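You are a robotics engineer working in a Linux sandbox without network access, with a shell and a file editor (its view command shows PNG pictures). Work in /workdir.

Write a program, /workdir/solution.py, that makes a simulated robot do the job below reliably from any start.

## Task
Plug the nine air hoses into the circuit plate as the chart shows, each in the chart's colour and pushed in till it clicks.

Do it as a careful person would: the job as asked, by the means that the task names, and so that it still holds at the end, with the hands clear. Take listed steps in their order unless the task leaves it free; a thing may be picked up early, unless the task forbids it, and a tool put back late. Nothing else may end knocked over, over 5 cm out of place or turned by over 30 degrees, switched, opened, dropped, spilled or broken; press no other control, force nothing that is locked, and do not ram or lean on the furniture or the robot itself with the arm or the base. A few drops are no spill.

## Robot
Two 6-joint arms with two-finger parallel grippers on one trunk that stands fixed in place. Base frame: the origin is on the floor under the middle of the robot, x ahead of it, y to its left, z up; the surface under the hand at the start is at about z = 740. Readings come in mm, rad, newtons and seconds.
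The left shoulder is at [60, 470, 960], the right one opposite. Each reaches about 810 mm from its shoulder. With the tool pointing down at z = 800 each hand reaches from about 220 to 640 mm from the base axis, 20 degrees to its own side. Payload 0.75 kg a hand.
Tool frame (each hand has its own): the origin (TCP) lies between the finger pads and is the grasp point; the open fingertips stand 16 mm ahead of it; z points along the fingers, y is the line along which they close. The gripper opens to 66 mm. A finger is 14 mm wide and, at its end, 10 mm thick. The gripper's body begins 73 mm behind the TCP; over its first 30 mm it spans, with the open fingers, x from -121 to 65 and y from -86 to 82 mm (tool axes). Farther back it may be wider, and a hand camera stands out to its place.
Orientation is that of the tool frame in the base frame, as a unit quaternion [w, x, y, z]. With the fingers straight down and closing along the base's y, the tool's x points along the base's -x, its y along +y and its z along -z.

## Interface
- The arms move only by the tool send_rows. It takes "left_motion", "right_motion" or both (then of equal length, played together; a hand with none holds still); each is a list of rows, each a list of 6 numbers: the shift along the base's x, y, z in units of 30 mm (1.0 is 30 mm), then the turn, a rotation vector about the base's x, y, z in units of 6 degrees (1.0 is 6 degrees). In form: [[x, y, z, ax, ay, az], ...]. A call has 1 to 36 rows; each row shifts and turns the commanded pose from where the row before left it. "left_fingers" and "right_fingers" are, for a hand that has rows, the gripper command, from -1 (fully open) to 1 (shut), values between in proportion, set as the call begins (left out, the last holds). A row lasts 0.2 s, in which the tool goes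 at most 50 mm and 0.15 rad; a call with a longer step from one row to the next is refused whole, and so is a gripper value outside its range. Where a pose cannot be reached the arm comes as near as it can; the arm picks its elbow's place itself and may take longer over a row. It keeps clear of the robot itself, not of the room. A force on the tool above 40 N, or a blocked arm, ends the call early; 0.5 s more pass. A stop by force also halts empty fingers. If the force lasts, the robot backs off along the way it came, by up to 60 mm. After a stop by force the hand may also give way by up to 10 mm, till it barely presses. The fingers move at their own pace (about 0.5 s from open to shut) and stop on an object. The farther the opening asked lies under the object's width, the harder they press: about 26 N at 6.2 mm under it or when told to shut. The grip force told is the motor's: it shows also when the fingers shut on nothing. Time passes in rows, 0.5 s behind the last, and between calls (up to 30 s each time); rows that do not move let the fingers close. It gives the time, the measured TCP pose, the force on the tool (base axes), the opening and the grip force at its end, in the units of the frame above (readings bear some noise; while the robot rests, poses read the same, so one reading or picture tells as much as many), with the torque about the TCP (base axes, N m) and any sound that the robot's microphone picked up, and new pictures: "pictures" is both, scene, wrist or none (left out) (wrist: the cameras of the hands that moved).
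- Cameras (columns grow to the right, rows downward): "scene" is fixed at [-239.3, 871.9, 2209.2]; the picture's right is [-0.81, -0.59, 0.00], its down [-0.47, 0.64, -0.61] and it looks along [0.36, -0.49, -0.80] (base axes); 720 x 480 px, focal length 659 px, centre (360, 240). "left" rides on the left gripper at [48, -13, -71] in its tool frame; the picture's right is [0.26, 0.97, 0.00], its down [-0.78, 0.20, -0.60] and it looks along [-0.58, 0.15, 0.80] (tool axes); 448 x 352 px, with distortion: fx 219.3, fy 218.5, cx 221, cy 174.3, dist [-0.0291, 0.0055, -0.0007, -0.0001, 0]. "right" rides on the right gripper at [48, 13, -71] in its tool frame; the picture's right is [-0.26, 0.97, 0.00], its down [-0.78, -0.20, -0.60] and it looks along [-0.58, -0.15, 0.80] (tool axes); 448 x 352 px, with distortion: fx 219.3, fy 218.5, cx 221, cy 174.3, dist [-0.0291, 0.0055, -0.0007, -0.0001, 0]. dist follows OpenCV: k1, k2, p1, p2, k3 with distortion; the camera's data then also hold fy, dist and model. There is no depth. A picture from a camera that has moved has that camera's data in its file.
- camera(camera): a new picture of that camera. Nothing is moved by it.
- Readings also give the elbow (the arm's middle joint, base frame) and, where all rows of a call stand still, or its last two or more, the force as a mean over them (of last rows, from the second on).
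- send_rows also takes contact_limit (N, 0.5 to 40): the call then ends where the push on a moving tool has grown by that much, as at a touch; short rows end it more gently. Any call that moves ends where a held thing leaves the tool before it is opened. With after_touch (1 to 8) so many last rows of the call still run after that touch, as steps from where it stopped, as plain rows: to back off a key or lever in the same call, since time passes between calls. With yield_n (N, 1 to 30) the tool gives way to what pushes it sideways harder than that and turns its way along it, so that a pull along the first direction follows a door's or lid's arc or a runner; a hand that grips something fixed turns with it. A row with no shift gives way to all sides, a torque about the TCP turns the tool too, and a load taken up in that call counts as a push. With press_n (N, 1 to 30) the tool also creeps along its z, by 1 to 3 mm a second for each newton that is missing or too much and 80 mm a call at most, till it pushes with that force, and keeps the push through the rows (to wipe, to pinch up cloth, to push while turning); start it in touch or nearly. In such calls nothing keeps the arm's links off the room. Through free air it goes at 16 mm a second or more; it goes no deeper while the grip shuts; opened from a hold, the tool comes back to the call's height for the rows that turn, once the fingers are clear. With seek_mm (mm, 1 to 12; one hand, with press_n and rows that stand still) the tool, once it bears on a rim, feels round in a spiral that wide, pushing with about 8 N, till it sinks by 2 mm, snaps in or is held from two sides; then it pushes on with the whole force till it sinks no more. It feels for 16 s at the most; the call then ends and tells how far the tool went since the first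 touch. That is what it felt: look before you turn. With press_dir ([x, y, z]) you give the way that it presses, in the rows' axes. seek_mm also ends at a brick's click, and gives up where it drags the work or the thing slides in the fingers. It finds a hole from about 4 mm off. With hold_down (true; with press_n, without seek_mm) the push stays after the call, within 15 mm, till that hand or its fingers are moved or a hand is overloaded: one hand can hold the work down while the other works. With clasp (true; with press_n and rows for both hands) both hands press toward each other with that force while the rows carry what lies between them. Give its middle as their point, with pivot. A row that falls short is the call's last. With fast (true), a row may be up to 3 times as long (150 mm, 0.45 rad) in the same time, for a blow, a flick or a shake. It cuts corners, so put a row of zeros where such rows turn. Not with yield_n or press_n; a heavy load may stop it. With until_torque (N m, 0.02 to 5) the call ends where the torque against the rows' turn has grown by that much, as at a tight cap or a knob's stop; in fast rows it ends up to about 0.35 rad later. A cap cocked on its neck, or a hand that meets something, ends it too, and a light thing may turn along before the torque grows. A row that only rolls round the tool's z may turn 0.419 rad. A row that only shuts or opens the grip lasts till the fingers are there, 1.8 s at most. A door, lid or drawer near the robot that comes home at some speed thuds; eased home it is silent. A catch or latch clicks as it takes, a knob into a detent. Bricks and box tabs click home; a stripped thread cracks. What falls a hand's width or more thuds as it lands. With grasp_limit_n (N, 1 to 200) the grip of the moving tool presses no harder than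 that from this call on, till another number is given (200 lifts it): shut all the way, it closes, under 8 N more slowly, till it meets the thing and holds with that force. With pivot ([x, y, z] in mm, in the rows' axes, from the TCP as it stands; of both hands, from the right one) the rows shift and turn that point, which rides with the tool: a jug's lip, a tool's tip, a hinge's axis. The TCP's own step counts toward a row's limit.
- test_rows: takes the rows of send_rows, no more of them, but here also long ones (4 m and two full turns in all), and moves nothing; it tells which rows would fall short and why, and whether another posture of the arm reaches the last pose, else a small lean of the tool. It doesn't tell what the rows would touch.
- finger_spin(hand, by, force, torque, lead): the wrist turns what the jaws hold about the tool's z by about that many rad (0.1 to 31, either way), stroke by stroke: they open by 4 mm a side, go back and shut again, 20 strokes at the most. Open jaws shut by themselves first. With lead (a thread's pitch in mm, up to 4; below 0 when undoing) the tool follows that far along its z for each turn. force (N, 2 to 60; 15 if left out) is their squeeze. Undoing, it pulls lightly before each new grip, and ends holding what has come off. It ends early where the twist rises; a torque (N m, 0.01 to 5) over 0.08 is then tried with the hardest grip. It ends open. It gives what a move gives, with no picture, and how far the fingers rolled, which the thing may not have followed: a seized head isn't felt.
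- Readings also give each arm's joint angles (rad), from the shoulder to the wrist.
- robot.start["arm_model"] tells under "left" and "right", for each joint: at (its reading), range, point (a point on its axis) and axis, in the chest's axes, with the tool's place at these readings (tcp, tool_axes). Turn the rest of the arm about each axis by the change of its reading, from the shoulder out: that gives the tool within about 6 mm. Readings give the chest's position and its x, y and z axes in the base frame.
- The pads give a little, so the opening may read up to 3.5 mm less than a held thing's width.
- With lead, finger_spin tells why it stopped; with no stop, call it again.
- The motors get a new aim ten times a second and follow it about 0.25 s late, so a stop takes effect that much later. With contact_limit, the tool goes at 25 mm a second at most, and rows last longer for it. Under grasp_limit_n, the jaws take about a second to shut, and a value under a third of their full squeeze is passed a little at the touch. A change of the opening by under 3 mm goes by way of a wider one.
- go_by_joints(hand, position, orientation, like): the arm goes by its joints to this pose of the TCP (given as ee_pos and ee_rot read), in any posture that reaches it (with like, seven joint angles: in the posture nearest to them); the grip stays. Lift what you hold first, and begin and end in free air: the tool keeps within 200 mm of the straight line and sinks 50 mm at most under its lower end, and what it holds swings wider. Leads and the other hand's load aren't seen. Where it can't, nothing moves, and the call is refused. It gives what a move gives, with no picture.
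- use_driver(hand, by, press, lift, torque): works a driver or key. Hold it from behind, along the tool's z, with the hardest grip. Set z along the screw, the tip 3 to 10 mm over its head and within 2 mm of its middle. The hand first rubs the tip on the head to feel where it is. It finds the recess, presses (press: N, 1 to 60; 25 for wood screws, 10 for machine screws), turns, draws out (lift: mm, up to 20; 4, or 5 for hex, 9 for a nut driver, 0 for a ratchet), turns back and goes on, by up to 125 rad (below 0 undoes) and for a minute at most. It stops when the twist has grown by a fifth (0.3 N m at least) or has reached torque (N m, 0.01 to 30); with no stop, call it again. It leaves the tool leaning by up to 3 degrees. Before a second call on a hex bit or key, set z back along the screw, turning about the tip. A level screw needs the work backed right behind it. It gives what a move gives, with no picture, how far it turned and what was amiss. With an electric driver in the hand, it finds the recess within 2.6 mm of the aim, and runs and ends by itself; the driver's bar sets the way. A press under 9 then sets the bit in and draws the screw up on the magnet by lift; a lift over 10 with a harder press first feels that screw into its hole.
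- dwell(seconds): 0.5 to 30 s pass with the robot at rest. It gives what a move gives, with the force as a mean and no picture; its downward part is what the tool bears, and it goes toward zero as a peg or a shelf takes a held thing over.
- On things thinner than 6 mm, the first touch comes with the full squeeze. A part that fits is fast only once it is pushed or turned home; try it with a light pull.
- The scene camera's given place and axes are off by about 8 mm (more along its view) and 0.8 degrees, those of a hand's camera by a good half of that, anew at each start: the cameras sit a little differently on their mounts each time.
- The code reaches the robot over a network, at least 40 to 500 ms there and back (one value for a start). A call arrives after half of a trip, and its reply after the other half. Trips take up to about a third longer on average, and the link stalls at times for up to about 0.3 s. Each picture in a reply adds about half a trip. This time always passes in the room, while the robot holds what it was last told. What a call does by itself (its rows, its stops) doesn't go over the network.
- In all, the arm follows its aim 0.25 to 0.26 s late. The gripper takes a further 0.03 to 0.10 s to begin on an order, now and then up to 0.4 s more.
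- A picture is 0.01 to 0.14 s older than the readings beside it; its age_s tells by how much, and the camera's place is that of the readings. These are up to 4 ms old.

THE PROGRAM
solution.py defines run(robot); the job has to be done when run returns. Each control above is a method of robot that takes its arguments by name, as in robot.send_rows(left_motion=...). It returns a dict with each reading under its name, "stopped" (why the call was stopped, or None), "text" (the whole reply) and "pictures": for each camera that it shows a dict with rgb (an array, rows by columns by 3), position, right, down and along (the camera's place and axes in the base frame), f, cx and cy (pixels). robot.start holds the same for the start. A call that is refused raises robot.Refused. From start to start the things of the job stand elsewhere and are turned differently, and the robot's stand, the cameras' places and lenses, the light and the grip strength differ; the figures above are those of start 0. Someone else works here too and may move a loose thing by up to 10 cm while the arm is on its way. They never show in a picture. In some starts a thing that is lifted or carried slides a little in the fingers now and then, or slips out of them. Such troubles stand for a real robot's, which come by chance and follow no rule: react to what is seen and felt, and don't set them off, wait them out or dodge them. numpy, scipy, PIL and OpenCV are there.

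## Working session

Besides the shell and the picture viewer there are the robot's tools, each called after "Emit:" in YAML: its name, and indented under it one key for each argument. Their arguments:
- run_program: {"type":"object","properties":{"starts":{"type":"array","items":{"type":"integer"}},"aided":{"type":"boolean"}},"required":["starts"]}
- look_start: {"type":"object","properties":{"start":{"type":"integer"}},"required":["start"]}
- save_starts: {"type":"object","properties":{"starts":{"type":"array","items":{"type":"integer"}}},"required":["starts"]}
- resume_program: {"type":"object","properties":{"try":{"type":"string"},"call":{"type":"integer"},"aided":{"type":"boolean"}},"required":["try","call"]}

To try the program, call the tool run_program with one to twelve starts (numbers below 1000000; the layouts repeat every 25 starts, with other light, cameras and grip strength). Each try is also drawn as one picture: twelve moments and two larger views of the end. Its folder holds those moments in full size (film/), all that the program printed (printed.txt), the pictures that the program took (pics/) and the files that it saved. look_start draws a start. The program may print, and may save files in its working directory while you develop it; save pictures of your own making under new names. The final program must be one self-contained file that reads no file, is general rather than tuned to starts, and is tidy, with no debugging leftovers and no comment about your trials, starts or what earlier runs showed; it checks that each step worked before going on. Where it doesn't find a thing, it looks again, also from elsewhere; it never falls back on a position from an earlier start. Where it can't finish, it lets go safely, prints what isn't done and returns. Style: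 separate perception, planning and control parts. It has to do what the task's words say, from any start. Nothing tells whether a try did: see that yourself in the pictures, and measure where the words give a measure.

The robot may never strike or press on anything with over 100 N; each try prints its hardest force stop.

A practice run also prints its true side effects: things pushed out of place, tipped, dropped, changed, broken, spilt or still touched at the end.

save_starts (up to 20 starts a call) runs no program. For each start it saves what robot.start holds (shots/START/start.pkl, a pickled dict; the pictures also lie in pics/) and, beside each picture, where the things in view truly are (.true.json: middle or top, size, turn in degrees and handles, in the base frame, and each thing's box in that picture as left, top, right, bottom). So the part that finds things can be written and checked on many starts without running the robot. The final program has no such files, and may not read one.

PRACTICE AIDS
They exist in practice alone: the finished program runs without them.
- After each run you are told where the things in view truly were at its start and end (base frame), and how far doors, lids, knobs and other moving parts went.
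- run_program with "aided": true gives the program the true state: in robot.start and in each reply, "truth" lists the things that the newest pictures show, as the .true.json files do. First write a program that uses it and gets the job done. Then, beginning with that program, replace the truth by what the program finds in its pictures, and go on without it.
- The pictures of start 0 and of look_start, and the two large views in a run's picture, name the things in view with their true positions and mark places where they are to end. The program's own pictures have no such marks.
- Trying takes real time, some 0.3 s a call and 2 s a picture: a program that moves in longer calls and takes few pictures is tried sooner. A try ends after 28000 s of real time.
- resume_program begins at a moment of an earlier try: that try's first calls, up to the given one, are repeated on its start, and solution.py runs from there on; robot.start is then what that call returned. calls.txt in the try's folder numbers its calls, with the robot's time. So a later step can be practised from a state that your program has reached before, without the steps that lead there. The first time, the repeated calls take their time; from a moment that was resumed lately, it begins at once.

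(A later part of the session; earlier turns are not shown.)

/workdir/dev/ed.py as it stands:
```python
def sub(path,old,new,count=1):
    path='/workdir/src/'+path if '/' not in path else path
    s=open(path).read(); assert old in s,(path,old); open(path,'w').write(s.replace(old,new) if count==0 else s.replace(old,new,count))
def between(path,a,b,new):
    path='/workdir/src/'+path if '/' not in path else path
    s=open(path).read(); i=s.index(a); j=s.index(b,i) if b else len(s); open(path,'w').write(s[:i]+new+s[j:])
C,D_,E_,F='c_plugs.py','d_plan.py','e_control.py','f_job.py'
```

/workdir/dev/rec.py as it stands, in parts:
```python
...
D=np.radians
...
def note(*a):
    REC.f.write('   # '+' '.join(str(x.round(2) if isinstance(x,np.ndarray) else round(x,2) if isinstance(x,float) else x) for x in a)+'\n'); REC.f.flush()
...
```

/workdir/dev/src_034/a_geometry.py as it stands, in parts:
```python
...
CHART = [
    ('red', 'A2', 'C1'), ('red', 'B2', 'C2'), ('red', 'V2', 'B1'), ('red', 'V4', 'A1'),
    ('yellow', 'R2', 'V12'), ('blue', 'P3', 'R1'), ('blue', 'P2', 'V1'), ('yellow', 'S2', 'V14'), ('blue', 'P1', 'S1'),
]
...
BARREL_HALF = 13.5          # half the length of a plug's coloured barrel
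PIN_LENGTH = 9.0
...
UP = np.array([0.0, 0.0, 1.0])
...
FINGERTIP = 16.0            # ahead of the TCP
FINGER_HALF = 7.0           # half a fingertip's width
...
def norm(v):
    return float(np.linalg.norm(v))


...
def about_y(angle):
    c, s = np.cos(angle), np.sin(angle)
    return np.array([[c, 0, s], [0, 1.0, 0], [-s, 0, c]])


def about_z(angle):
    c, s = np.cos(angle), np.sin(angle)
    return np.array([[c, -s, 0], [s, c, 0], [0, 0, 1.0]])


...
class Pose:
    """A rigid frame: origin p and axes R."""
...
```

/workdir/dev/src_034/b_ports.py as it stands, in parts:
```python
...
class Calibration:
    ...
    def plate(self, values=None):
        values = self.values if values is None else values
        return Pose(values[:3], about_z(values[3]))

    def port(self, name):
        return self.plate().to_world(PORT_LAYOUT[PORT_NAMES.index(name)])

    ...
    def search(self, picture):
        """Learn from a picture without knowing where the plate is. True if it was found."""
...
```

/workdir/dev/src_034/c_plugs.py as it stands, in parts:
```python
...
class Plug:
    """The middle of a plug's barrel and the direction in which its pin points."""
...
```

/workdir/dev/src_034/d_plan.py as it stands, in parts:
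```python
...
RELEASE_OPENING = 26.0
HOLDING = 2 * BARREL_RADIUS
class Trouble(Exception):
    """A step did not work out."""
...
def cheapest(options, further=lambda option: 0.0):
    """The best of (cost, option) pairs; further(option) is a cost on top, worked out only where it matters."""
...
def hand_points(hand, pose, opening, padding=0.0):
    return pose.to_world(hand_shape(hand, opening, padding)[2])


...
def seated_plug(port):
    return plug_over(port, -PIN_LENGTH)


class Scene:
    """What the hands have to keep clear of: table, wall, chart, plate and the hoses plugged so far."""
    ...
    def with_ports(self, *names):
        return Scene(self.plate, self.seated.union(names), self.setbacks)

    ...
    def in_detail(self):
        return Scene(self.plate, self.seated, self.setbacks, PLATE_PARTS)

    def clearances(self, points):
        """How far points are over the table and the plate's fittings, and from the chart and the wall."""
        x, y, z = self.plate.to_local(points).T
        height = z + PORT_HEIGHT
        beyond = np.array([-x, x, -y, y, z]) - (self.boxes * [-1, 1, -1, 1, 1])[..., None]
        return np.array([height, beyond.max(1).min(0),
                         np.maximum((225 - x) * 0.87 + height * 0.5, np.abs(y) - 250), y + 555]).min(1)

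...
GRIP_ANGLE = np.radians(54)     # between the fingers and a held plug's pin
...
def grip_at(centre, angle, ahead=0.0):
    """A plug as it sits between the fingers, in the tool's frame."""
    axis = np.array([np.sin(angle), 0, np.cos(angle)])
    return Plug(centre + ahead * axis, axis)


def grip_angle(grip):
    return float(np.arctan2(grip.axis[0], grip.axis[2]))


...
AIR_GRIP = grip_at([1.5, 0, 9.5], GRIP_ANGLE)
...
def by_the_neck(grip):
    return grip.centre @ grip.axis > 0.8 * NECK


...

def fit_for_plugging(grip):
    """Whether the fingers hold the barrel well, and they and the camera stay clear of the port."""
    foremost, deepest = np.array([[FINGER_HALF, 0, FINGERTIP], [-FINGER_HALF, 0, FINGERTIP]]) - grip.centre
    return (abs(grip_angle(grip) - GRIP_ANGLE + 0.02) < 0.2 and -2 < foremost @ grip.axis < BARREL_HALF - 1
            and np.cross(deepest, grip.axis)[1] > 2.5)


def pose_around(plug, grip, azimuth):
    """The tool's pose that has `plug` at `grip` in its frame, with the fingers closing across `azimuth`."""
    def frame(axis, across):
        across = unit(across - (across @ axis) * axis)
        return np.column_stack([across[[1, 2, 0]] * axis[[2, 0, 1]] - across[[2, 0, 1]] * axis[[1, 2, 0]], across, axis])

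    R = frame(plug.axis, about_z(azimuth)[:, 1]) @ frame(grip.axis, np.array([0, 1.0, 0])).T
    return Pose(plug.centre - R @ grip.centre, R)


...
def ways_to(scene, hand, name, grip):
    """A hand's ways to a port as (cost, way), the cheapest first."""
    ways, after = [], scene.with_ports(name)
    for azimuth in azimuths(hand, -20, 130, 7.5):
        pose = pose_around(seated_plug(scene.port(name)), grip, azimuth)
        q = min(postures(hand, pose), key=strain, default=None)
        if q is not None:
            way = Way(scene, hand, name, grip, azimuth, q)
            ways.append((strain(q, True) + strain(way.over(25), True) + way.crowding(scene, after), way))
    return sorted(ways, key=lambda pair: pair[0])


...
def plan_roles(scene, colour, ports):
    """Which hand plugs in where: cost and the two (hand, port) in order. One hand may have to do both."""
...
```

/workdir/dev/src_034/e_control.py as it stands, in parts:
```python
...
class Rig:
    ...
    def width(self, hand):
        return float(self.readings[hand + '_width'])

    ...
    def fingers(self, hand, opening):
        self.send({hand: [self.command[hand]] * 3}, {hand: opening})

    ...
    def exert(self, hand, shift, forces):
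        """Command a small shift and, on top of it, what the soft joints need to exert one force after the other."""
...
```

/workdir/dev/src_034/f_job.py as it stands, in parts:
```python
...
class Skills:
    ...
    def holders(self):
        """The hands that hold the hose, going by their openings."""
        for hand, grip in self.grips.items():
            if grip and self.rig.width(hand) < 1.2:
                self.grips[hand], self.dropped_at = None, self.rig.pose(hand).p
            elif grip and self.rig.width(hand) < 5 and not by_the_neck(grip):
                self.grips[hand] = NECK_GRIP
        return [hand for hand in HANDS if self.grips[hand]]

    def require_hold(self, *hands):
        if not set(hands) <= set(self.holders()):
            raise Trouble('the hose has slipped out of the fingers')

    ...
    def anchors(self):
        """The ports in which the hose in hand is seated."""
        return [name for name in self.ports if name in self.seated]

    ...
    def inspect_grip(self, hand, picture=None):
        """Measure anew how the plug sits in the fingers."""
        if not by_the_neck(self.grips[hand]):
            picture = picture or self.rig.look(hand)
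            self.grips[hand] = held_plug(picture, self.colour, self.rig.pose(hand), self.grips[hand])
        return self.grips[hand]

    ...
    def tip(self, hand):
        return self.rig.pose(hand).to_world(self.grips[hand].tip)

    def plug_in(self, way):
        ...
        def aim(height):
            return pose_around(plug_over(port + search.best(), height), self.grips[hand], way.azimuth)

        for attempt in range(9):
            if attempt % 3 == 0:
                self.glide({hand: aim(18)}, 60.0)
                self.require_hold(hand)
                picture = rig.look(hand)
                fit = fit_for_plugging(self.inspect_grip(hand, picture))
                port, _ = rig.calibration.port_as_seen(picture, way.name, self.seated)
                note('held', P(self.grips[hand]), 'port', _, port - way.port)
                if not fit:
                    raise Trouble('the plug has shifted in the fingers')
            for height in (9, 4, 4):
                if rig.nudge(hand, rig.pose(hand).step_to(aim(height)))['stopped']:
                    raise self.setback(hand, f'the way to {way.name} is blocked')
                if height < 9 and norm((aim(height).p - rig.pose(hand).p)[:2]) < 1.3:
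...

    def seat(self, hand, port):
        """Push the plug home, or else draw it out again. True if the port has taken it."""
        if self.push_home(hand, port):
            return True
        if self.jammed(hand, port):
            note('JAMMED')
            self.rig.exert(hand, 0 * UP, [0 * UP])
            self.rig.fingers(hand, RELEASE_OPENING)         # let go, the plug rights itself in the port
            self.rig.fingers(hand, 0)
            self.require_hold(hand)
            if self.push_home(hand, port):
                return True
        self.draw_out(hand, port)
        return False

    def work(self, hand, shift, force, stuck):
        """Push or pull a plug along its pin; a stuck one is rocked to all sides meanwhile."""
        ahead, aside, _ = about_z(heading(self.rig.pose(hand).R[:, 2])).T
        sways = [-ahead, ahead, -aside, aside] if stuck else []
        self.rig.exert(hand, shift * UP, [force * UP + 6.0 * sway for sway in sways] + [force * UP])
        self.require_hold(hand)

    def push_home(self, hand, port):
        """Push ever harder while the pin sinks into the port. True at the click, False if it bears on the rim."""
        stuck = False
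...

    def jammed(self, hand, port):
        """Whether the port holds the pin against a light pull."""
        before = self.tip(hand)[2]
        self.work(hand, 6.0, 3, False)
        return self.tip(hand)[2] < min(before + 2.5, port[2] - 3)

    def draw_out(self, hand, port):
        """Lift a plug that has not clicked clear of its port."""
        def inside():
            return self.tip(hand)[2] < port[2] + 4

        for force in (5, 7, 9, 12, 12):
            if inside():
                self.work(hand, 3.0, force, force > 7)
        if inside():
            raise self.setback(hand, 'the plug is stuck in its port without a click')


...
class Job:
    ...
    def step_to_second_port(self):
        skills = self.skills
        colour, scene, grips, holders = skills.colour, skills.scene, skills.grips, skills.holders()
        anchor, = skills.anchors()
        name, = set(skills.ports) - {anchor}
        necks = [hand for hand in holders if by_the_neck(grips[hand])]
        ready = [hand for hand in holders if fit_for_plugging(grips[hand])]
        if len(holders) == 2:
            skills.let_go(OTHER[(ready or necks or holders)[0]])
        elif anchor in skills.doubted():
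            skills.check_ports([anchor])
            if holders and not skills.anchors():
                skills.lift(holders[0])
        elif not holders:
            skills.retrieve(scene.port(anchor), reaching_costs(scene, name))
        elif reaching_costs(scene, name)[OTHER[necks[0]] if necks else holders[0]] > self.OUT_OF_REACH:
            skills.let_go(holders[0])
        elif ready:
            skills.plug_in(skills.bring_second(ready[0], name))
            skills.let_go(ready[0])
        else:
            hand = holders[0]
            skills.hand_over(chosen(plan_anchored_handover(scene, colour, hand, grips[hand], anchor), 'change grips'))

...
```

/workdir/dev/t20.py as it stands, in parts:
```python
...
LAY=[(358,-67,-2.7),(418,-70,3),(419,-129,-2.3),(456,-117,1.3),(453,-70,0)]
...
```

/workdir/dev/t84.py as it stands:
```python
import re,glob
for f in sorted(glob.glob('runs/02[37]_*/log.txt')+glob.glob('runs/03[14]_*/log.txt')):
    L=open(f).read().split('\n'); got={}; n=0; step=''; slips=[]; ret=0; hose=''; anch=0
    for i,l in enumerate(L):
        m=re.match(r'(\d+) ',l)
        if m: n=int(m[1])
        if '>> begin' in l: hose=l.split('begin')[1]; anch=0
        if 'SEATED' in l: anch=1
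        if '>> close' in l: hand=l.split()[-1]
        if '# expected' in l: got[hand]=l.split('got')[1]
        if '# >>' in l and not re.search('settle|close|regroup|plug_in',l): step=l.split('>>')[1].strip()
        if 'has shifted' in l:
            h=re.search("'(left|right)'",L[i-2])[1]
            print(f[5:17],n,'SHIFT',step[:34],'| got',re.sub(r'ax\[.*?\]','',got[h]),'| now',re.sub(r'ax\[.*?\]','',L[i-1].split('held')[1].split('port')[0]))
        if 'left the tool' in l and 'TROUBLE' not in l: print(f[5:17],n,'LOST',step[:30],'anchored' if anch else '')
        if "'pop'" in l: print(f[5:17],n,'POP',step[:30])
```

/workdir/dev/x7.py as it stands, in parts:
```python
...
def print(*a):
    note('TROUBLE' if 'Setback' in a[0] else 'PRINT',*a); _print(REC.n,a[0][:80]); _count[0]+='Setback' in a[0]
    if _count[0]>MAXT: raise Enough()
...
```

```bash
cd /workdir; export OMP_NUM_THREADS=1 OPENBLAS_NUM_THREADS=1; python3 dev/t84.py | cut -c1-170; python3 dev/t82.py | cut -c1-170
```

```text
023_start52/ 121 SHIFT bring_second left C2 | got  [0.1 0.2 4.4]  q0.77 ang 55.2 | now  [-0.2  0.1  4.2]  q0.85 ang 55.9 
023_start52/ 152 SHIFT bring_second left C2 | got  [ 0.7  0.4 10.8]  q0.40 ang 54.7 | now  [3.1 0.9 4.8]  q0.54 ang 88.4 
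023_start57/ 543 SHIFT bring_second right R2 | got  [-1.2 -0.4 13.6]  q0.75 ang 53.8 | now  [-3.6 -1.4 20.5]  q0.62 ang 88.4 
023_start58/ 309 SHIFT bring_second right V4 | got  [ 1.3 -0.1  9.9]  q0.46 ang 64.2 | now  [2.6 1.1 7.9]  q0.67 ang 71.2 
023_start59/ 276 SHIFT bring_first left ('S2', 'V14') | got  [-1.6  0.2 14.9]  q0.77 ang 55.3 | now  [-2.4  0.9 16.1]  q0.83 ang 56.0 
023_start60/ 567 POP bring_second right R2
023_start60/ 611 POP find_hose
023_start75/ 237 SHIFT bring_second right V4 | got  [-3.1 -1.5 15.6]  q0.67 ang 54.2 | now  [-3.7 -1.2 15.5]  q0.42 ang 54.4 
023_start75/ 509 SHIFT bring_second right V1 | got  [-0.8 -1.3 12.1]  q0.71 ang 55.6 | now  [-2.  -1.2  8.5]  q0.77 ang 69.2 
023_start75/ 615 SHIFT bring_second right V1 | got  [ 1.1 -0.9  8.8]  q0.73 ang 53.1 | now  [-1.8 -1.   7.1]  q0.77 ang 69.6 
023_start75/ 726 POP hand_over
027_start77/ 400 LOST pick left 
027_start78/ 159 SHIFT bring_first right ('B1', 'V2') | got  [-0.8 -0.8 13.5]  q0.79 ang 54.4 | now  [ 2.  -0.4  5.8]  q0.73 ang 82.0 
027_start83/ 195 POP hand_over
027_start86/ 103 SHIFT bring_first right ('C2', 'B2') | got  [-2.  -0.4 13.6]  q0.81 ang 55.3 | now  [-3.6 -0.1 15.7]  q0.58 ang 58.4 
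027_start87/ 403 POP let_go right
027_start87/ 406 SHIFT bring_second left P2 | got  [-0.1  0.9 14.3]  q0.69 ang 57.6 | now  [-1.3  1.3 17.3]  q0.48 ang 57.6 
031_start85/ 219 LOST pick right 
031_start88/ 321 SHIFT bring_first right ('R2', 'V12') | got  [-1.1 -0.5 15.4]  q0.71 ang 53.0 | now  [-1.6 -0.6 17.2]  q0.73 ang 53.0 
031_start95/ 360 SHIFT bring_second right V12 | got  [5.6 0.3 9.6]  q0.50 ang 53.9 | now  [0.4 0.6 7.9]  q0.58 ang 66.6 
031_start95/ 378 LOST let_go right anchored
031_start98/ 253 LOST pick left 
031_start99/ 109 SHIFT bring_first right ('C2', 'B2') | got  [-3.6 -0.5 12.9]  q0.94 ang 55.0 | now  [-4.5  0.1 14.7]  q0.73 ang 55.1 
031_start99/ 601 SHIFT bring_second right S2 | got  [-1.6 -0.4 13.6]  q0.46 ang 54.6 | now  [0.5 0.3 9.6]  q0.75 ang 67.6 
034_start100 285 SHIFT bring_second right R2 | got  [-0.3 -0.6  9.5]  q0.58 ang 60.6 | now  [ 0.9 -0.4  7. ]  q0.75 ang 65.7 
034_start100 307 POP hand_over
034_start100 974 LOST lift left 
034_start108 549 SHIFT bring_first left ('V1', 'P2') | got  [-0.7 -0.3 12.9]  q0.92 ang 52.2 | now  [40.5  0.  36.9]  q0.00 ang 54.0 
034_start108 572 SHIFT bring_first left ('V1', 'P2') | got  [10.4 -0.2 14.4]  q0.96 ang 54.5 | now  [10.9  0.1 14.7]  q0.96 ang 54.1 
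034_start108 580 SHIFT bring_first left ('V1', 'P2') | got  [10.4 -0.2 14.4]  q0.96 ang 54.5 | now  [11.   0.4 14.8]  q0.96 ang 52.2 
034_start108 588 SHIFT bring_first left ('V1', 'P2') | got  [10.4 -0.2 14.4]  q0.96 ang 54.5 | now  [11.2  0.3 15.3]  q0.90 ang 55.1 
034_start109 519 SHIFT bring_second left S1 | got  [-0.3  0.2 12.1]  q0.83 ang 54.6 | now  [-1.8  0.6 18.7]  q0.73 ang 67.8 
034_start118 200 POP bring_second left V2
023_start51/ 630 5:-0.3/4 8:-4.5/7 pull [-5.3, -6.6, -3.7]
023_start55/ 242 5:-0.1/4 8:-4.3/7 11:-8.5/8 pull [0.0, -0.7, 0.3]
023_start55/ 467 5:-7.4/1 8:-10.7/1 11:-11.3/2 13:-14.4/3 pull [-4.8, -5.6, -3.3]
023_start55/ 478 5:-11.5/2 8:-12.1/1 11:-14.9/3 pull [-5.8, -4.9, -3.5]
023_start55/ 487 5:-11.7/1 8:-12.5/2 11:-13.2/2 pull [-6.1, -5.1, -4.0]
023_start58/ 341 5:-3.8/3 8:-5.1/2 11:-5.9/2 13:-6.2/2 15:-6.4/2 17:-6.6/1 17:-6.7/1 pull [-14.1, -13.3, -4.4]
023_start58/ 361 5:-3.6/3 8:-4.9/2 11:-5.6/2 13:-6.1/2 15:-6.2/2 17:-6.4/2 17:-6.8/2 pull [-13.9, -4.9, -3.8]
023_start60/ 583 5:-0.7/4 8:-4.7/6 11:-8.5/7 13:-9.0/8 pull [-6.6, -5.7, -7.2]
023_start73/ 274 5:-3.8/2 8:-5.1/2 11:-5.3/2 13:-5.9/2 15:-6.1/2 17:-6.5/2 17:-6.8/2 pull [-7.8, -7.3, -0.9]
023_start75/ 478 5:-3.7/0 8:-6.0/1 11:-6.6/1 13:-7.1/2 15:-7.7/4 17:-7.9/5 17:-8.2/6 pull [-5.4, -5.0, -6.3]
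023_start75/ 498 5:-1.9/2 8:-3.3/4 11:-5.5/5 13:-7.0/6 15:-7.2/6 17:-7.8/7 pull [-7.9, -6.5, -5.7]
023_start75/ 540 5:-4.2/2 8:-6.2/1 11:-6.9/1 13:-7.2/1 15:-7.9/1 17:-8.0/2 17:-8.2/2 pull [-12.8, -10.5, -6.3]
023_start75/ 555 5:-4.0/1 8:-6.0/2 11:-7.1/2 13:-7.2/2 15:-7.7/3 17:-8.0/4 17:-8.1/4 pull [-10.4, -4.6, -2.4]
023_start75/ 569 5:-1.9/1 8:-3.9/3 11:-6.7/3 13:-7.6/3 15:-7.8/4 17:-8.1/4 17:-8.1/4 pull [-5.7, -6.5, -6.4]
023_start75/ 584 5:-2.6/2 8:-4.2/2 11:-5.1/2 13:-5.4/3 15:-5.9/3 17:-6.0/3 17:-6.2/3 pull [-6.1, -5.8, -6.0]
023_start75/ 597 5:0.3/1 8:-1.9/2 11:-4.7/2 13:-5.7/3 15:-6.0/3 17:-6.6/4 17:-6.8/4 pull [-7.4, -5.8, -6.3]
027_start86/ 239 5:-4.5/1 8:-5.2/2 11:-6.2/1 13:-6.3/1 15:-6.5/1 17:-8.4/1 17:-8.7/1 pull [-15.3, -16.1, -4.0]
027_start86/ 253 5:-6.0/1 8:-7.0/1 11:-8.0/1 13:-8.2/1 15:-8.4/1 17:-8.6/1 17:-8.4/1 pull [-13.7, -4.8, -3.7]
027_start86/ 267 5:-6.2/1 8:-6.9/1 11:-7.9/1 13:-8.0/1 15:-8.0/1 17:-8.1/1 17:-8.2/1 pull [-15.1, -5.2, -3.4]
027_start86/ 282 5:-3.7/2 8:-4.7/2 11:-5.5/3 13:-5.7/3 15:-5.8/2 17:-5.9/2 17:-6.2/2 pull [-4.8, -5.2, -3.1]
027_start86/ 311 5:-2.4/3 8:-3.8/2 11:-5.2/2 13:-5.5/2 15:-5.7/2 17:-6.0/2 17:-6.0/2 pull [-9.1, -4.6, -4.1]
027_start86/ 323 5:-3.7/2 8:-5.0/2 11:-5.8/2 13:-5.9/2 15:-5.9/2 17:-6.1/2 17:-6.5/2 pull [-12.7, -5.1, -3.3]
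030_start77/ 249 5:-3.7/1 8:-5.1/1 11:-5.7/1 13:-5.9/1 15:-6.1/1 17:-6.5/1 17:-6.5/1 pull [-13.4, -15.0, -4.4]
030_start77/ 262 5:-4.5/1 8:-5.2/1 11:-5.7/1 13:-6.5/1 15:-6.6/1 17:-6.8/1 17:-7.1/1 pull [-14.9, -15.5, -18.5]
030_start77/ 277 5:-3.6/1 8:-5.3/1 11:-5.6/1 13:-6.3/1 15:-6.3/1 17:-6.7/1 17:-6.7/1 pull [-15.1, -13.4, -2.4]
031_start91/ 275 5:-0.7/2 8:-2.9/5 11:-4.2/5 13:-4.8/5 15:-5.3/5 17:-5.6/5 17:-6.1/4 pull [-15.0, -4.3, -4.8]
031_start91/ 307 5:-3.2/4 8:-4.1/4 11:-5.0/4 13:-5.4/4 15:-6.1/4 17:-6.2/4 17:-6.2/4 pull [-14.5, -5.0]
031_start95/ 508 5:-4.1/2 8:-5.6/2 11:-6.3/1 13:-7.2/1 15:-7.5/0 17:-7.5/1 17:-7.8/1 pull [-11.5, -6.2, -1.6]
031_start97/ 507 5:-0.5/2 8:-8.8/8 pull [-6.2, -4.7, -4.1]
031_start97/ 528 5:-2.1/5 8:-6.4/5 11:-7.2/7 pull [-5.2, -6.0]
031_start97/ 543 5:-4.2/5 8:-5.4/5 11:-5.8/5 13:-7.1/5 15:-7.3/5 17:-7.9/4 17:-7.9/4 pull [-6.4, -5.6, -6.2]
031_start97/ 555 5:-4.1/4 8:-6.1/4 11:-7.2/4 13:-7.5/4 15:-7.7/4 17:-7.8/4 17:-7.9/4 pull [-6.2, -4.3]
031_start97/ 579 5:-3.8/3 8:-5.4/3 11:-6.6/3 13:-7.1/3 15:-7.6/3 17:-7.8/2 17:-7.9/2 pull [-12.7, -15.0, -4.3]
031_start97/ 600 5:-2.7/1 8:-10.3/4 11:-10.4/5 13:-10.6/5 15:-14.3/8 pull [-6.0, -4.2, -6.4]
031_start97/ 610 5:-10.4/3 8:-10.6/4 11:-10.9/5 13:-14.4/8 pull [-6.0, -4.6, -6.4]
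031_start97/ 619 5:-10.4/3 8:-10.7/4 11:-14.2/7 pull [-6.3, -5.6, -6.2]
031_start97/ 630 5:-1.9/4 8:-10.2/8 pull [-5.2, -5.3, -6.2]
031_start97/ 637 5:-9.1/6 8:-10.3/7 pull [-6.2, -6.5, 3.7]
031_start97/ 644 5:-10.2/2 8:-10.6/3 11:-10.6/5 13:-14.2/6 pull [-6.4, -6.3]
034_start104 318 5:-3.8/4 8:-4.7/4 11:-5.5/4 13:-5.7/4 15:-6.0/4 17:-6.2/4 17:-6.4/4 5:-5.3/4 8:-5.8/4 11:-6.1/4 13:-6.5/4 15:-6.7/4 17:-6.9/4 17:-7.1/4 pull [-11.0, -10.
034_start108 503 5:-3.2/0 8:-5.7/2 11:-7.0/4 13:-8.0/6 15:-8.6/7 17:-10.0/10 5:-3.8/11 pull [-8.1, -4.6, -5.0]
034_start108 520 5:-9.0/3 8:-9.3/1 11:-9.9/5 13:-11.3/9 5:-5.0/10 pull [-5.6, -5.4, -5.2]
034_start108 535 5:-3.9/4 8:-5.2/5 11:-6.4/9 5:-48.9/9 pull [-4.9, -3.8, -4.6]
034_start118 177 5:-4.7/1 8:-7.9/1 11:-9.9/1 13:-10.1/1 15:-10.4/1 17:-10.6/2 17:-10.9/3 5:-11.1/1 8:-11.2/1 11:-11.5/2 13:-11.6/3 15:-11.6/3 17:-11.7/3 17:-11.8/3 pull [
[('deep', 44), ('ok11', 1), ('ok2', 168), ('ok3', 545), ('ok4', 76), ('ok5', 16), ('ok6', 2), ('ok7', 1), ('ok9', 2), ('rim', 133)] [(0, 714), (1, 76), (2, 12), (3, 7), (
```

```bash
cd /workdir; export OMP_NUM_THREADS=1 OPENBLAS_NUM_THREADS=1; cat dev/t20.py; grep -E '# (>> (retrieve|hand_over|check|begin|lift|let_go)|TROUBLE|loose|cost|retrieve|refit|neck|hanging|checked|unchecked|expected)|pop' runs/034_start100/log.txt | awk '/R2.*V12/,0' | head -90 | cut -c1-170
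```

```text
exec(open('/workdir/dev/lib.py').read())
def desc(w,sc):
    after=sc.with_ports(w.name); ps=[(p,HOLDING,sc) for p in w.inward]+[(p,RELEASE_OPENING,sc if i<2 else after) for i,p in enumerate(w.outward)]
    hard=min((gaps_to_hand(w.hand,p,o,sc.plugs).min()-7 for p,o,s in ps),default=99) if len(sc.plugs) else 99
    soft=min(gaps_to_hand(w.hand,p,o,s.hoses).min() if len(s.hoses) else 99 for p,o,s in ps)
    return f'{w.hand[0]}:{w.name:3s} az{np.degrees(w.azimuth):4.0f} sh{w.seated[1]:.2f} q4{w.seated[4]:5.2f} h{hard:3.0f} s{soft:3.0f}'
def show(scene,colour,ports):
    t=time.time(); cost,roles=plan_roles(scene,colour,ports); t=time.time()-t
    if not roles: return 999,'none'
    (h,a),(k,b)=roles
    grips={h:AIR_GRIP,OTHER[h]:NECK_GRIP if h==k else AIR_GRIP}
    _,(w,q)=plan_first_plug(scene,colour,h,(a,b),grips); half=scene.with_ports(a); w2=ways_to(half,k,b,AIR_GRIP)[0][1]
    T=forward(OTHER[h],q); s=f'{cost:4.0f} {desc(w,scene)} | {desc(w2,half)} | wait {(T.p-w.port).round()} az{np.degrees(heading(T.R[:,2])):.0f} t{t:.1f}'
    if h==k:
        c,H=plan_anchored_handover(half,colour,OTHER[h],NECK_GRIP,a); s+=f' neck {c:.0f} {(H.place-w.port).round()} az{np.degrees(H.azimuth):.0f}'
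    return cost,s
LAY=[(358,-67,-2.7),(418,-70,3),(419,-129,-2.3),(456,-117,1.3),(453,-70,0)]
if __name__=='__main__':
  for x,y,yaw in [LAY[int(i)] for i in sys.argv[1]]:
    scene=Scene(Pose([x,y,792.5],about_z(D(yaw)))); print(x,y)
    for colour,*ports in [CHART[int(i)] for i in (sys.argv[2] if len(sys.argv)>2 else '012345678')]:
        print(show(scene,colour,ports)[1]); scene=scene.with_ports(*ports)
   # >> begin yellow ('R2', 'V12')
   # expected [-0.6 -0.3 12.3] ax[ 0.81 -0.    0.59] q0.98 ang 53.7 got [ 0.1 -0.4 12.2] ax[0.83 0.   0.56] q0.90 ang 56.0
   # >> lift left
   # >> hand_over
   # hanging [375.4  -8.3 978.6] ax[-0.05  0.16 -0.99] q0.92 ang -177.3
   # hanging [373.2  -4.3 976.9] ax[ 0.09 -0.21 -0.97] q1.00 ang 174.8
   # hanging [369.1   2.  972.6] ax[ 0.08 -0.12 -0.99] q0.94 ang 175.2
   # hanging [365.3   3.6 973.7] ax[-0.09  0.29 -0.95] q0.92 ang -174.5
   # expected [ 1.1 -1.1  8.4] ax[0.81 0.01 0.59] q0.92 ang 53.7 got [-0.3 -0.6  9.5] ax[0.87 0.   0.49] q0.58 ang 60.6
   # >> let_go left
   # TROUBLE Setback: the plug has shifted in the fingers
   # >> hand_over
   # neck [ 2.06  9.   -6.56]
   # neck [ 0.09  8.26 -1.7 ]
   # neck [ 0.09  8.26 -1.7 ]
   # expected [42.8 -0.3 37. ] ax[ 0.81 -0.01  0.58] q0.00 ang 54.2 got [41.7 -0.7 36.9] ax[ 0.81 -0.    0.59] q0.00 ang 54.0
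   # >> let_go right
   # >> hand_over
   # hanging [329.5 -78.7 834.7] ax[-0.39 -0.12 -0.91] q0.75 ang -156.8
307 send_rows t=613.8 right n=9 p=[300.0, -95.7, 857.2] F=[-3.4, -6.3, 0.7] w=65.3   {'heard': 'pop'}
   # hanging [337.9 -74.5 834.7] ax[ 0.15  0.06 -0.99] q0.85 ang 171.5
   # hanging [338.7 -73.7 834.8] ax[-0.03  0.02 -1.  ] q0.98 ang -178.6
   # expected [ 2.3 -0.3  9.2] ax[ 0.81 -0.01  0.58] q0.98 ang 54.5 got [ 1.5 -0.4  9.9] ax[0.82 0.03 0.57] q0.67 ang 55.5
   # >> let_go left
   # >> check_ports
   # checked B1 True
   # checked V2 True
   # checked V4 True
   # checked B2 True
   # checked C2 True
   # checked A1 True
   # unchecked {'V12', 'C1', 'A2'}
   # >> let_go right
   # >> check_ports
   # checked B1 True
   # checked V12 False
   # checked R2 True
   # checked V2 True
   # checked A1 True
   # checked V4 True
   # checked B2 True
   # checked C2 True
   # checked C1 True
   # checked A2 True
   # unchecked set()
   # >> begin yellow ('R2', 'V12')
   # >> retrieve
   # loose [ 674.9 -193.4  860.6] ax[ 0.82  0.08 -0.57] q0.84 ang 124.7 True True
   # loose [ 675.3 -193.5  859.8] ax[ 0.82  0.08 -0.57] q0.98 ang 124.6 True True
   # loose [ 687.9 -193.6  883.3] ax[ 0.87  0.09 -0.48] q0.94 ang 118.9 True True
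   # loose [ 397.2 -170.4  774.2] ax[ 0.49 -0.2  -0.85] q0.77 ang 150.0 False False
   # cost 17.53
   # retrieve [ 397.2 -170.4  774.2] ax[ 0.49 -0.2  -0.85] q0.77 ang 150.0 right [40.5  0.  36.9] ax[0.81 0.   0.59] q0.00 ang 54.0 [ 0.56  0.42  1.95  0.8   0.71 -2.36]
   # refit [ 394.6 -169.1  775. ] ax[ 0.43 -0.21 -0.88] q0.21 ang 153.7
   # TROUBLE Setback: the plug is not where it was
   # >> retrieve
   # loose [ 675.7 -193.1  859.7] ax[ 0.83  0.07 -0.55] q0.80 ang 123.6 True True
   # loose [ 397.3 -171.6  770.6] ax[ 0.65 -0.28 -0.71] q0.70 ang 137.7 False False
   # cost 19.76
   # retrieve [ 397.3 -171.6  770.6] ax[ 0.65 -0.28 -0.71] q0.70 ang 137.7 right [40.5  0.  36.9] ax[0.81 0.   0.59] q0.00 ang 54.0 [ 0.7   0.35  2.31 -0.65 -0.34 -0.62]
   # refit [ 398.1 -168.6  772.5] ax[ 0.66 -0.3  -0.69] q0.52 ang 136.3
   # refit [ 400.1 -167.8  772. ] ax[ 0.63 -0.32 -0.71] q0.56 ang 138.4
   # TROUBLE Setback: the fingers have missed the plug
   # >> retrieve
   # loose [ 688.5 -193.5  883.1] ax[ 0.87  0.1  -0.49] q1.00 ang 119.4 True True
   # loose [ 675.6 -193.4  859.7] ax[ 0.82  0.1  -0.56] q1.00 ang 124.4 True True
   # loose [ 398.2 -169.4  771.9] ax[ 0.53 -0.51 -0.67] q0.84 ang 141.5 False False
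   # cost 26.46
   # retrieve [ 398.2 -169.4  771.9] ax[ 0.53 -0.51 -0.67] q0.84 ang 141.5 right [40.5  0.  36.9] ax[0.81 0.   0.59] q0.00 ang 54.0 [ 0.87  0.36  2.22  0.88 -0.17 -1.85]
   # refit [ 397.  -167.2  772.1] ax[ 0.59 -0.48 -0.65] q0.58 ang 137.9
   # refit [ 396.8 -169.2  768.4] ax[ 0.76 -0.45 -0.47] q0.44 ang 121.9
   # TROUBLE Setback: the fingers have missed the plug
   # >> retrieve
   # loose [ 675.2 -193.1  860.1] ax[ 0.83  0.09 -0.56] q0.81 ang 124.0 True True
   # loose [ 688.9 -193.6  882.9] ax[ 0.87  0.09 -0.49] q0.98 ang 119.2 True True
   # loose [ 675.5 -193.6  859.7] ax[ 0.82  0.09 -0.56] q0.98 ang 124.4 True True
   # loose [ 404.9 -170.5  764.4] ax[ 0.73 -0.39 -0.57] q0.82 ang 127.9 True False
   # cost 146.47
   # loose [ 405.7 -170.5  763.9] ax[ 0.7  -0.43 -0.57] q0.70 ang 129.2 False False
   # cost 100.39
   # retrieve [ 405.7 -170.5  763.9] ax[ 0.7  -0.43 -0.57] q0.70 ang 129.2 right [50.   0.   8.9] ax[1.   0.   0.03] q0.00 ang 88.4 [ 0.49  0.55  1.94 -2.01 -0.81  0.32]
   # refit [ 407.3 -173.1  761.3] ax[ 0.73 -0.38 -0.56] q0.06 ang 127.3
   # TROUBLE Setback: the plug is not where it was
   # >> retrieve
   # loose [ 673.9 -193.2  861. ] ax[ 0.83  0.07 -0.55] q0.68 ang 123.7 True True
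   # loose [ 449.6 -159.3  763.4] ax[0.98 0.19 0.05] q0.89 ang 87.0 False False
   # cost 539.12
   # loose [ 688.3 -193.8  882.9] ax[ 0.87  0.09 -0.48] q0.97 ang 118.8 True True
   # loose [ 675.4 -193.7  859.8] ax[ 0.82  0.09 -0.57] q0.99 ang 124.7 True True
   # loose [ 449.1 -158.4  768. ] ax[-0.54 -0.19 -0.82] q0.89 ang -146.3 True False
```

```bash
cd /workdir; export OMP_NUM_THREADS=1 OPENBLAS_NUM_THREADS=1; cat > dev/t90.py <<'E'
import re,glob,numpy as np
def parse(s):
    m=re.search(r'\[(.*?)\] ax\[(.*?)\] q([\d.]+) ang ([-\d.]+)',s); c=np.fromstring(m[1],sep=' '); a=np.radians(float(m[4])); ax=np.array([np.sin(a),0,np.cos(a)])
    f,d=np.array([[7,0,16],[-7,0,16]])-c
    return np.array([float(m[4]),f@ax,np.cross(d,ax)[1],float(m[3])])
rows=[]
for f in sorted(glob.glob('runs/02[7]_*/log.txt')+glob.glob('runs/03[14]_*/log.txt')):
    L=open(f).read().split('\n'); got={}; kind={}; step=''; fresh={}
    for i,l in enumerate(L):
        if re.search('>> (pick|hand_over|retrieve|bring_first|bring_second)',l): step=l.split()[2]
        if '>> close' in l: hand=l.split()[-1]
        if '# expected' in l: got[hand]=parse(l.split('got')[1]); kind[hand]=step; fresh[hand]=True
        if '# held' in l:
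            h=re.search("'(left|right)'",L[i-1])[1]
            if fresh.get(h):
                fresh[h]=False; att=-1
                for j in range(i+1,min(i+400,len(L))):
                    if 'SEATED' in L[j]: att=int(L[j].split()[4]); break
                    if 'TROUBLE' in L[j]: break
                rows.append(np.r_[kind[h]=='pick',step=='bring_second',got[h],parse(l),att])
R=np.array(rows); np.set_printoptions(precision=1,suppress=True,linewidth=200)
pc=[0.5,2,5,25,50,75,95,98,99.5]
for pick in (1,0):
  for sec in (0,1):
    S=R[(R[:,0]==pick)&(R[:,1]==sec)]; print('pick' if pick else 'air','second' if sec else 'first',len(S))
    for n,k in (('ang',2),('fore',3),('deep',4)): print('  ',n,'got',np.percentile(S[:,k],pc),'d',np.percentile(S[:,k+4]-S[:,k],pc))
for lo,hi in ((40,48),(48,52),(52,56),(56,59),(59,62),(62,65)):
    S=R[(R[:,6]>=lo)&(R[:,6]<hi)]; print('angle',lo,hi,len(S),np.bincount(S[:,-1].astype(int)+1))
for lo,hi in ((0,2.5),(2.5,3.5),(3.5,5),(5,7),(7,10),(10,20)):
    S=R[(R[:,8]>=lo)&(R[:,8]<hi)]; print('deep',lo,hi,len(S),np.bincount(S[:,-1].astype(int)+1))
print(R[(R[:,1]==1)&((R[:,2]>58.5)|(R[:,6]>61)|(R[:,8]<3.2)|(R[:,4]<3.5))])
E
python3 dev/t90.py
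```

```text
pick first 161
   ang got [49.2 52.4 53.2 54.3 55.3 56.8 58.1 59.1 60. ] d [-2.8 -1.5 -0.7  0.   0.4  1.1  3.1  4.1 10.2]
   fore got [ 4.5  6.1  6.8  7.5  8.1  8.7  9.5 10.2 10.5] d [-1.6 -1.4 -0.9 -0.3  0.1  0.3  0.6  0.8  0.9]
   deep got [4.3 4.5 5.1 6.  6.6 7.1 8.  8.4 9.3] d [-2.7 -2.4 -2.  -1.3 -0.7 -0.3  0.5  0.9  2.2]
pick second 121
   ang got [50.2 52.9 53.7 54.3 55.  56.3 58.2 58.9 59.7] d [-1.4 -1.  -0.4  0.   0.3  1.1  3.6  7.  10.5]
   fore got [ 5.7  6.3  6.5  7.2  7.9  8.4  9.1  9.4 10.1] d [-1.8 -1.5 -1.1 -0.4 -0.   0.3  0.6  0.9  1.1]
   deep got [4.1 4.5 5.  5.9 6.7 7.1 7.9 8.1 8.4] d [-4.9 -2.1 -1.7 -1.  -0.5  0.   0.6  0.7  1.1]
air first 141
   ang got [49.4 50.5 51.7 54.  54.7 55.7 57.7 58.4 60. ] d [-3.1 -1.3 -0.8  0.   0.1  0.6  1.3  1.9  3.1]
   fore got [ 1.9  4.5  5.8  7.6  8.4  9.1 10.4 11.8 12. ] d [-1.8 -0.9 -0.7 -0.3 -0.1  0.1  0.4  0.6  0.8]
   deep got [ 3.6  5.   6.7  9.  10.  10.6 12.1 13.  14.8] d [-1.6 -0.9 -0.7 -0.3  0.1  0.5  1.5  1.9  2.2]
air second 178
   ang got [50.2 51.5 52.6 53.9 54.6 55.4 57.4 59.1 61.8] d [-2.4 -1.5 -1.   0.   0.1  0.7  3.3  6.4 12.7]
   fore got [ 5.9  6.3  6.5  7.7  8.4  9.2 10.8 11.1 12. ] d [-2.2 -1.9 -1.3 -0.5 -0.3 -0.1  0.3  0.5  1.1]
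   deep got [ 4.7  5.1  7.6  9.2 10.1 10.7 12.  12.4 14.7] d [-1.8 -1.3 -0.9 -0.3  0.1  0.5  1.5  2.1  2.6]
angle 40 48 2 [0 1 1]
angle 48 52 26 [ 1 24  0  1]
angle 52 56 323 [  4 285  29   4   0   1]
angle 56 59 203 [  3 182  15   3]
angle 59 62 38 [ 0 33  4  0  1]
angle 62 65 4 [1 1 2]
deep 0 2.5 4 [4]
deep 2.5 3.5 10 [0 9 1]
deep 3.5 5 38 [ 0 35  2  1]
deep 5 7 204 [  1 180  20   2   0   1]
deep 7 10 173 [  3 150  16   4]
deep 10 20 170 [  5 151  12   1   1]
[[ 1.   1.  60.8  7.4  7.   0.8 60.9  7.5  7.5  0.8  0. ]
 [ 0.   1.  62.5  6.6  8.2  0.7 63.   6.5 10.5  0.7  0. ]
 [ 0.   1.  61.7  7.4  9.   0.8 60.   7.6  8.3  0.8  0. ]
 [ 1.   1.  59.   7.6  5.7  0.9 60.   7.8  6.4  0.7  1. ]
 [ 1.   1.  57.6  6.9  5.1  0.7 57.6  6.3  2.   0.5 -1. ]
 [ 1.   1.  54.8  8.1  6.7  0.8 63.3  8.1  7.9  0.7 -1. ]
 [ 1.   1.  58.6  7.4  7.5  0.9 58.9  7.1  6.6  1.   0. ]
 [ 0.   1.  53.9  4.9 12.6  0.5 66.6  9.3 10.4  0.6 -1. ]
 [ 0.   1.  60.3  8.1  9.4  0.9 60.7  7.8 10.1  0.8  0. ]
 [ 0.   1.  54.6  8.4  5.1  0.5 67.6  8.4  8.8  0.8 -1. ]
 [ 0.   1.  60.6  9.6  9.   0.6 65.7  9.3 11.5  0.8 -1. ]
 [ 1.   1.  58.9  7.2  7.4  0.8 59.   7.5  7.6  0.8  0. ]
 [ 1.   1.  55.1  7.1  4.3  0.8 58.7  7.2  2.7  0.8  0. ]
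 [ 1.   1.  54.6  8.2  7.1  0.8 67.8  7.1 -0.5  0.7 -1. ]
 [ 1.   1.  58.8  9.4  7.2  0.9 60.5  8.9  6.1  0.9  0. ]]
```

```bash
cd /workdir; export OMP_NUM_THREADS=1 OPENBLAS_NUM_THREADS=1; python3 - <<'E'
exec(open('/workdir/dev/ed.py').read())
sub(D_,"return Scene(self.plate, self.seated.union(names), self.setbacks)","return Scene(self.plate, self.seated.union(names), self.setbacks, self.boxes)")
E
cat > dev/t91.py <<'E'
exec(open('/workdir/dev/t20.py').read().split("if __name__")[0])
for x,y,yaw in [LAY[0],LAY[2]]:
    scene=Scene(Pose([x,y,792.5],about_z(D(yaw)))); print(x,y)
    for colour,*ports in CHART:
        (h,a),(k,b)=plan_roles(scene,colour,ports)[1]; half=scene.with_ports(a); s=f'{k[0]} {b:3s}'
        c,w=cheapest(ways_to(half,k,b,AIR_GRIP)); s+=f' | {c:4.0f} az{np.degrees(w.azimuth):4.0f}'
        for ang in (54,62,66,69,72):
            c,w=cheapest(ways_to(half.in_detail(),k,b,grip_at([0.5,0,8],D(ang))))
            s+=f' | {c:4.0f} az{np.degrees(w.azimuth):4.0f} cl{half.in_detail().clearances(hand_points(k,w.inward[0],HOLDING))[1]:3.0f}' if w else ' | none'
        print(s); scene=scene.with_ports(*ports)
E
python3 dev/t91.py
```

```text
358 -67
r A2  |    2 az  25 |    1 az  25 cl  4 |    1 az  85 cl  4 |    6 az  48 cl  2 |   14 az  40 cl  1 |   34 az  48 cl -0
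l B2  |    2 az -10 |    2 az -32 cl  4 |    4 az -25 cl  3 |   20 az -25 cl  0 |   84 az -40 cl -3 |  247 az -40 cl -8
l V2  |    2 az -10 |    1 az -10 cl  4 |    1 az -55 cl  4 |    7 az -63 cl  2 |   84 az -63 cl -3 |  169 az -40 cl -4
r V4  |    3 az   2 |    2 az   2 cl  4 |    1 az -20 cl  4 |    8 az -20 cl  2 |   45 az -20 cl  1 |  264 az  18 cl -4
l V12 |    2 az -32 |    1 az -32 cl  4 |    1 az -32 cl  4 |   74 az -63 cl -0 |   98 az -55 cl -3 |  157 az -63 cl -5
r R1  |    2 az 123 |    1 az 123 cl  4 |    1 az  63 cl  4 |    1 az  63 cl  4 |    1 az  63 cl  5 |    1 az  63 cl  5
l P2  |    2 az -85 |    1 az -85 cl  4 |    1 az -85 cl  4 |    3 az -85 cl  3 |   19 az -85 cl  1 |   54 az -85 cl -2
r S2  |    2 az  -5 |    1 az  -5 cl  4 |   77 az  40 cl  4 |  157 az  48 cl  2 |  337 az  48 cl -3 |  750 az  48 cl -6
l S1  |    2 az -85 |    1 az -85 cl  4 |    1 az -92 cl  4 |   15 az -85 cl  1 |   45 az -85 cl -1 |   91 az -85 cl -4
419 -129
r A2  |    2 az  10 |    1 az  18 cl  4 |    1 az  85 cl  4 |    6 az  48 cl  2 |   14 az  40 cl  1 |   34 az  48 cl -0
r B2  |    1 az  25 |    1 az  25 cl  4 |    0 az  40 cl  4 |    8 az  -5 cl  2 |   34 az  85 cl -1 |   52 az 100 cl -2
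l V2  |    8 az -55 |    9 az -55 cl  4 |   13 az -48 cl  3 |   27 az -63 cl  2 |   96 az -63 cl -3 |  175 az -40 cl -4
l A1  |    3 az -25 |    2 az -25 cl  4 |    1 az -25 cl  4 |    9 az -40 cl  2 |   33 az -10 cl -0 |  122 az -48 cl -1
r R2  |    1 az 130 |    1 az 130 cl  4 |    0 az  25 cl  4 |    0 az  25 cl  4 |    0 az  10 cl  5 |    0 az  10 cl  5
l P3  |    2 az -40 |    1 az -40 cl  4 |    1 az -48 cl  4 |    2 az -55 cl  3 |   17 az -63 cl  1 |   39 az -63 cl -2
r P2  |    2 az -20 |    1 az -20 cl  4 |   16 az -20 cl  4 |   92 az -20 cl  4 |  247 az  40 cl  4 |  267 az  85 cl -2
r S2  |    2 az -20 |    1 az -12 cl  4 |    1 az   2 cl  4 |    4 az  10 cl  3 |   58 az  18 cl  1 |  208 az  25 cl -2
l S1  |    1 az -55 |    0 az -55 cl  4 |    0 az -55 cl  4 |    6 az -48 cl  2 |   34 az -48 cl  1 |   65 az -55 cl -1
```

```bash
cd /workdir; export OMP_NUM_THREADS=1 OPENBLAS_NUM_THREADS=1; python3 - <<'E'
exec(open('/workdir/dev/ed.py').read())
between(D_,"def fit_for_plugging","def pose_around",'''def fit_for_plugging(grip, leeway=0.0):
    """Whether the fingers hold the barrel well, and they and the camera stay clear of the port; leeway runs up to 3."""
    foremost, deepest = np.array([[FINGER_HALF, 0, FINGERTIP], [-FINGER_HALF, 0, FINGERTIP]]) - grip.centre
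    return (-0.17 - 0.03 * leeway < grip_angle(grip) - GRIP_ANGLE < 0.15 + 0.06 * leeway
            and -2 - 0.3 * leeway < foremost @ grip.axis < BARREL_HALF - 1.5 + 0.35 * leeway
            and np.cross(deepest, grip.axis)[1] > 3 - 0.7 * leeway)


def steered(grip):
    """The grip to aim by: a plug that sits far across the fingers goes in aslant, so that the camera clears the plate."""
    axis = about_y(-np.clip(grip_angle(grip) - GRIP_ANGLE - 0.12, 0, 0.12)) @ grip.axis
    return Plug(grip.tip - (BARREL_HALF + PIN_LENGTH) * axis, axis)


''')
sub(D_,"pose = pose_around(seated_plug(scene.port(name)), grip, azimuth)\n        q = min","pose = pose_around(seated_plug(scene.port(name)), steered(grip), azimuth)\n        q = min")
sub(F,"height), self.grips[hand], way.azimuth)","height), steered(self.grips[hand]), way.azimuth)")
sub(F,"fit = fit_for_plugging(self.inspect_grip(hand, picture))","fit = fit_for_plugging(self.inspect_grip(hand, picture), 2.7 if self.anchors() else 0.8)")
sub(F,"ready = [hand for hand in holders if fit_for_plugging(grips[hand])]","ready = [hand for hand in holders if fit_for_plugging(grips[hand], 2.0)]")
sub(F,"elif grip and self.rig.width(hand) < 5 and","elif grip and self.rig.width(hand) < 7 and")
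between(F,"    def seat(self","    def work(",'''    def seat(self, hand, port):
        """Push the plug home, or else draw it out again. True if the port has taken it."""
        if self.push_home(hand, port):
            return True
        if self.holds_against(hand, port, 3, (3,)):
            note('JAMMED')
            self.rig.exert(hand, 0 * UP, [0 * UP])
            self.rig.fingers(hand, RELEASE_OPENING)         # let go, the plug rights itself in the port
            self.rig.fingers(hand, 0)
            self.require_hold(hand)
            self.inspect_grip(hand)
            if self.push_home(hand, port):
                return True
            if self.holds_against(hand, port, PIN_LENGTH - 1, (5, 7, 9)):       # home, though no click was heard
                note('SILENT')
                self.work(hand, -2.0, -13, False)
                return True
        self.draw_out(hand, port)
        return False

''')
between(F,"    def jammed(self","    def draw_out(",'''    def holds_against(self, hand, port, depth, pulls):
        """Whether the pin is in the port by some depth and stays there against light pulls."""
        start = self.tip(hand) - port
        if start[2] > -depth or norm(start[:2]) > 4.5:
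            return False
        for force in pulls:
            self.work(hand, 4.0, force, False)
            if (self.tip(hand) - port)[2] > start[2] + 2 + 0.25 * force:
                return False
        return True

''')
sub(F,'''[force * UP])
        self.require_hold(hand)
''','''[force * UP])
        self.require_hold(hand)
        if by_the_neck(self.grips[hand]):
            raise Trouble('the plug has slid through the fingers')
''')
E
grep -n "def seat" -A62 src/f_job.py
```

```text
470:    def seat(self, hand, port):
471-        """Push the plug home, or else draw it out again. True if the port has taken it."""
472-        if self.push_home(hand, port):
473-            return True
474-        if self.holds_against(hand, port, 3, (3,)):
475-            note('JAMMED')
476-            self.rig.exert(hand, 0 * UP, [0 * UP])
477-            self.rig.fingers(hand, RELEASE_OPENING)         # let go, the plug rights itself in the port
478-            self.rig.fingers(hand, 0)
479-            self.require_hold(hand)
480-            self.inspect_grip(hand)
481-            if self.push_home(hand, port):
482-                return True
483-            if self.holds_against(hand, port, PIN_LENGTH - 1, (5, 7, 9)):       # home, though no click was heard
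484-                note('SILENT')
485-                self.work(hand, -2.0, -13, False)
486-                return True
487-        self.draw_out(hand, port)
488-        return False
489-
490-    def work(self, hand, shift, force, stuck):
491-        """Push or pull a plug along its pin; a stuck one is rocked to all sides meanwhile."""
492-        ahead, aside, _ = about_z(heading(self.rig.pose(hand).R[:, 2])).T
493-        sways = [-ahead, ahead, -aside, aside] if stuck else []
494-        self.rig.exert(hand, shift * UP, [force * UP + 6.0 * sway for sway in sways] + [force * UP])
495-        self.require_hold(hand)
496-        if by_the_neck(self.grips[hand]):
497-            raise Trouble('the plug has slid through the fingers')
498-
499-    def push_home(self, hand, port):
500-        """Push ever harder while the pin sinks into the port. True at the click, False if it bears on the rim."""
501-        stuck = False
502-        for force in (5, 8, 11, 13, 15, 17, 17):
503-            before, rocked = self.tip(hand)[2], stuck
504-            self.work(hand, -2.0, -force, stuck)
505-            offset = self.tip(hand) - port
506-            note('push', force, offset)
507-            if self.rig.heard('snap'):
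508-                return True
509-            stuck = before - self.tip(hand)[2] < 0.7
510-            if rocked and stuck and offset[2] > -2.5 or offset[2] < -PIN_LENGTH - 4 or norm(offset[:2]) > 7:
511-                break
512-        return False
513-
514-    def holds_against(self, hand, port, depth, pulls):
515-        """Whether the pin is in the port by some depth and stays there against light pulls."""
516-        start = self.tip(hand) - port
517-        if start[2] > -depth or norm(start[:2]) > 4.5:
518-            return False
519-        for force in pulls:
520-            self.work(hand, 4.0, force, False)
521-            if (self.tip(hand) - port)[2] > start[2] + 2 + 0.25 * force:
522-                return False
523-        return True
524-
525-    def draw_out(self, hand, port):
526-        """Lift a plug that has not clicked clear of its port."""
527-        def inside():
528-            return self.tip(hand)[2] < port[2] + 4
529-
530-        for force in (5, 7, 9, 12, 12):
531-            if inside():
532-                self.work(hand, 3.0, force, force > 7)
```

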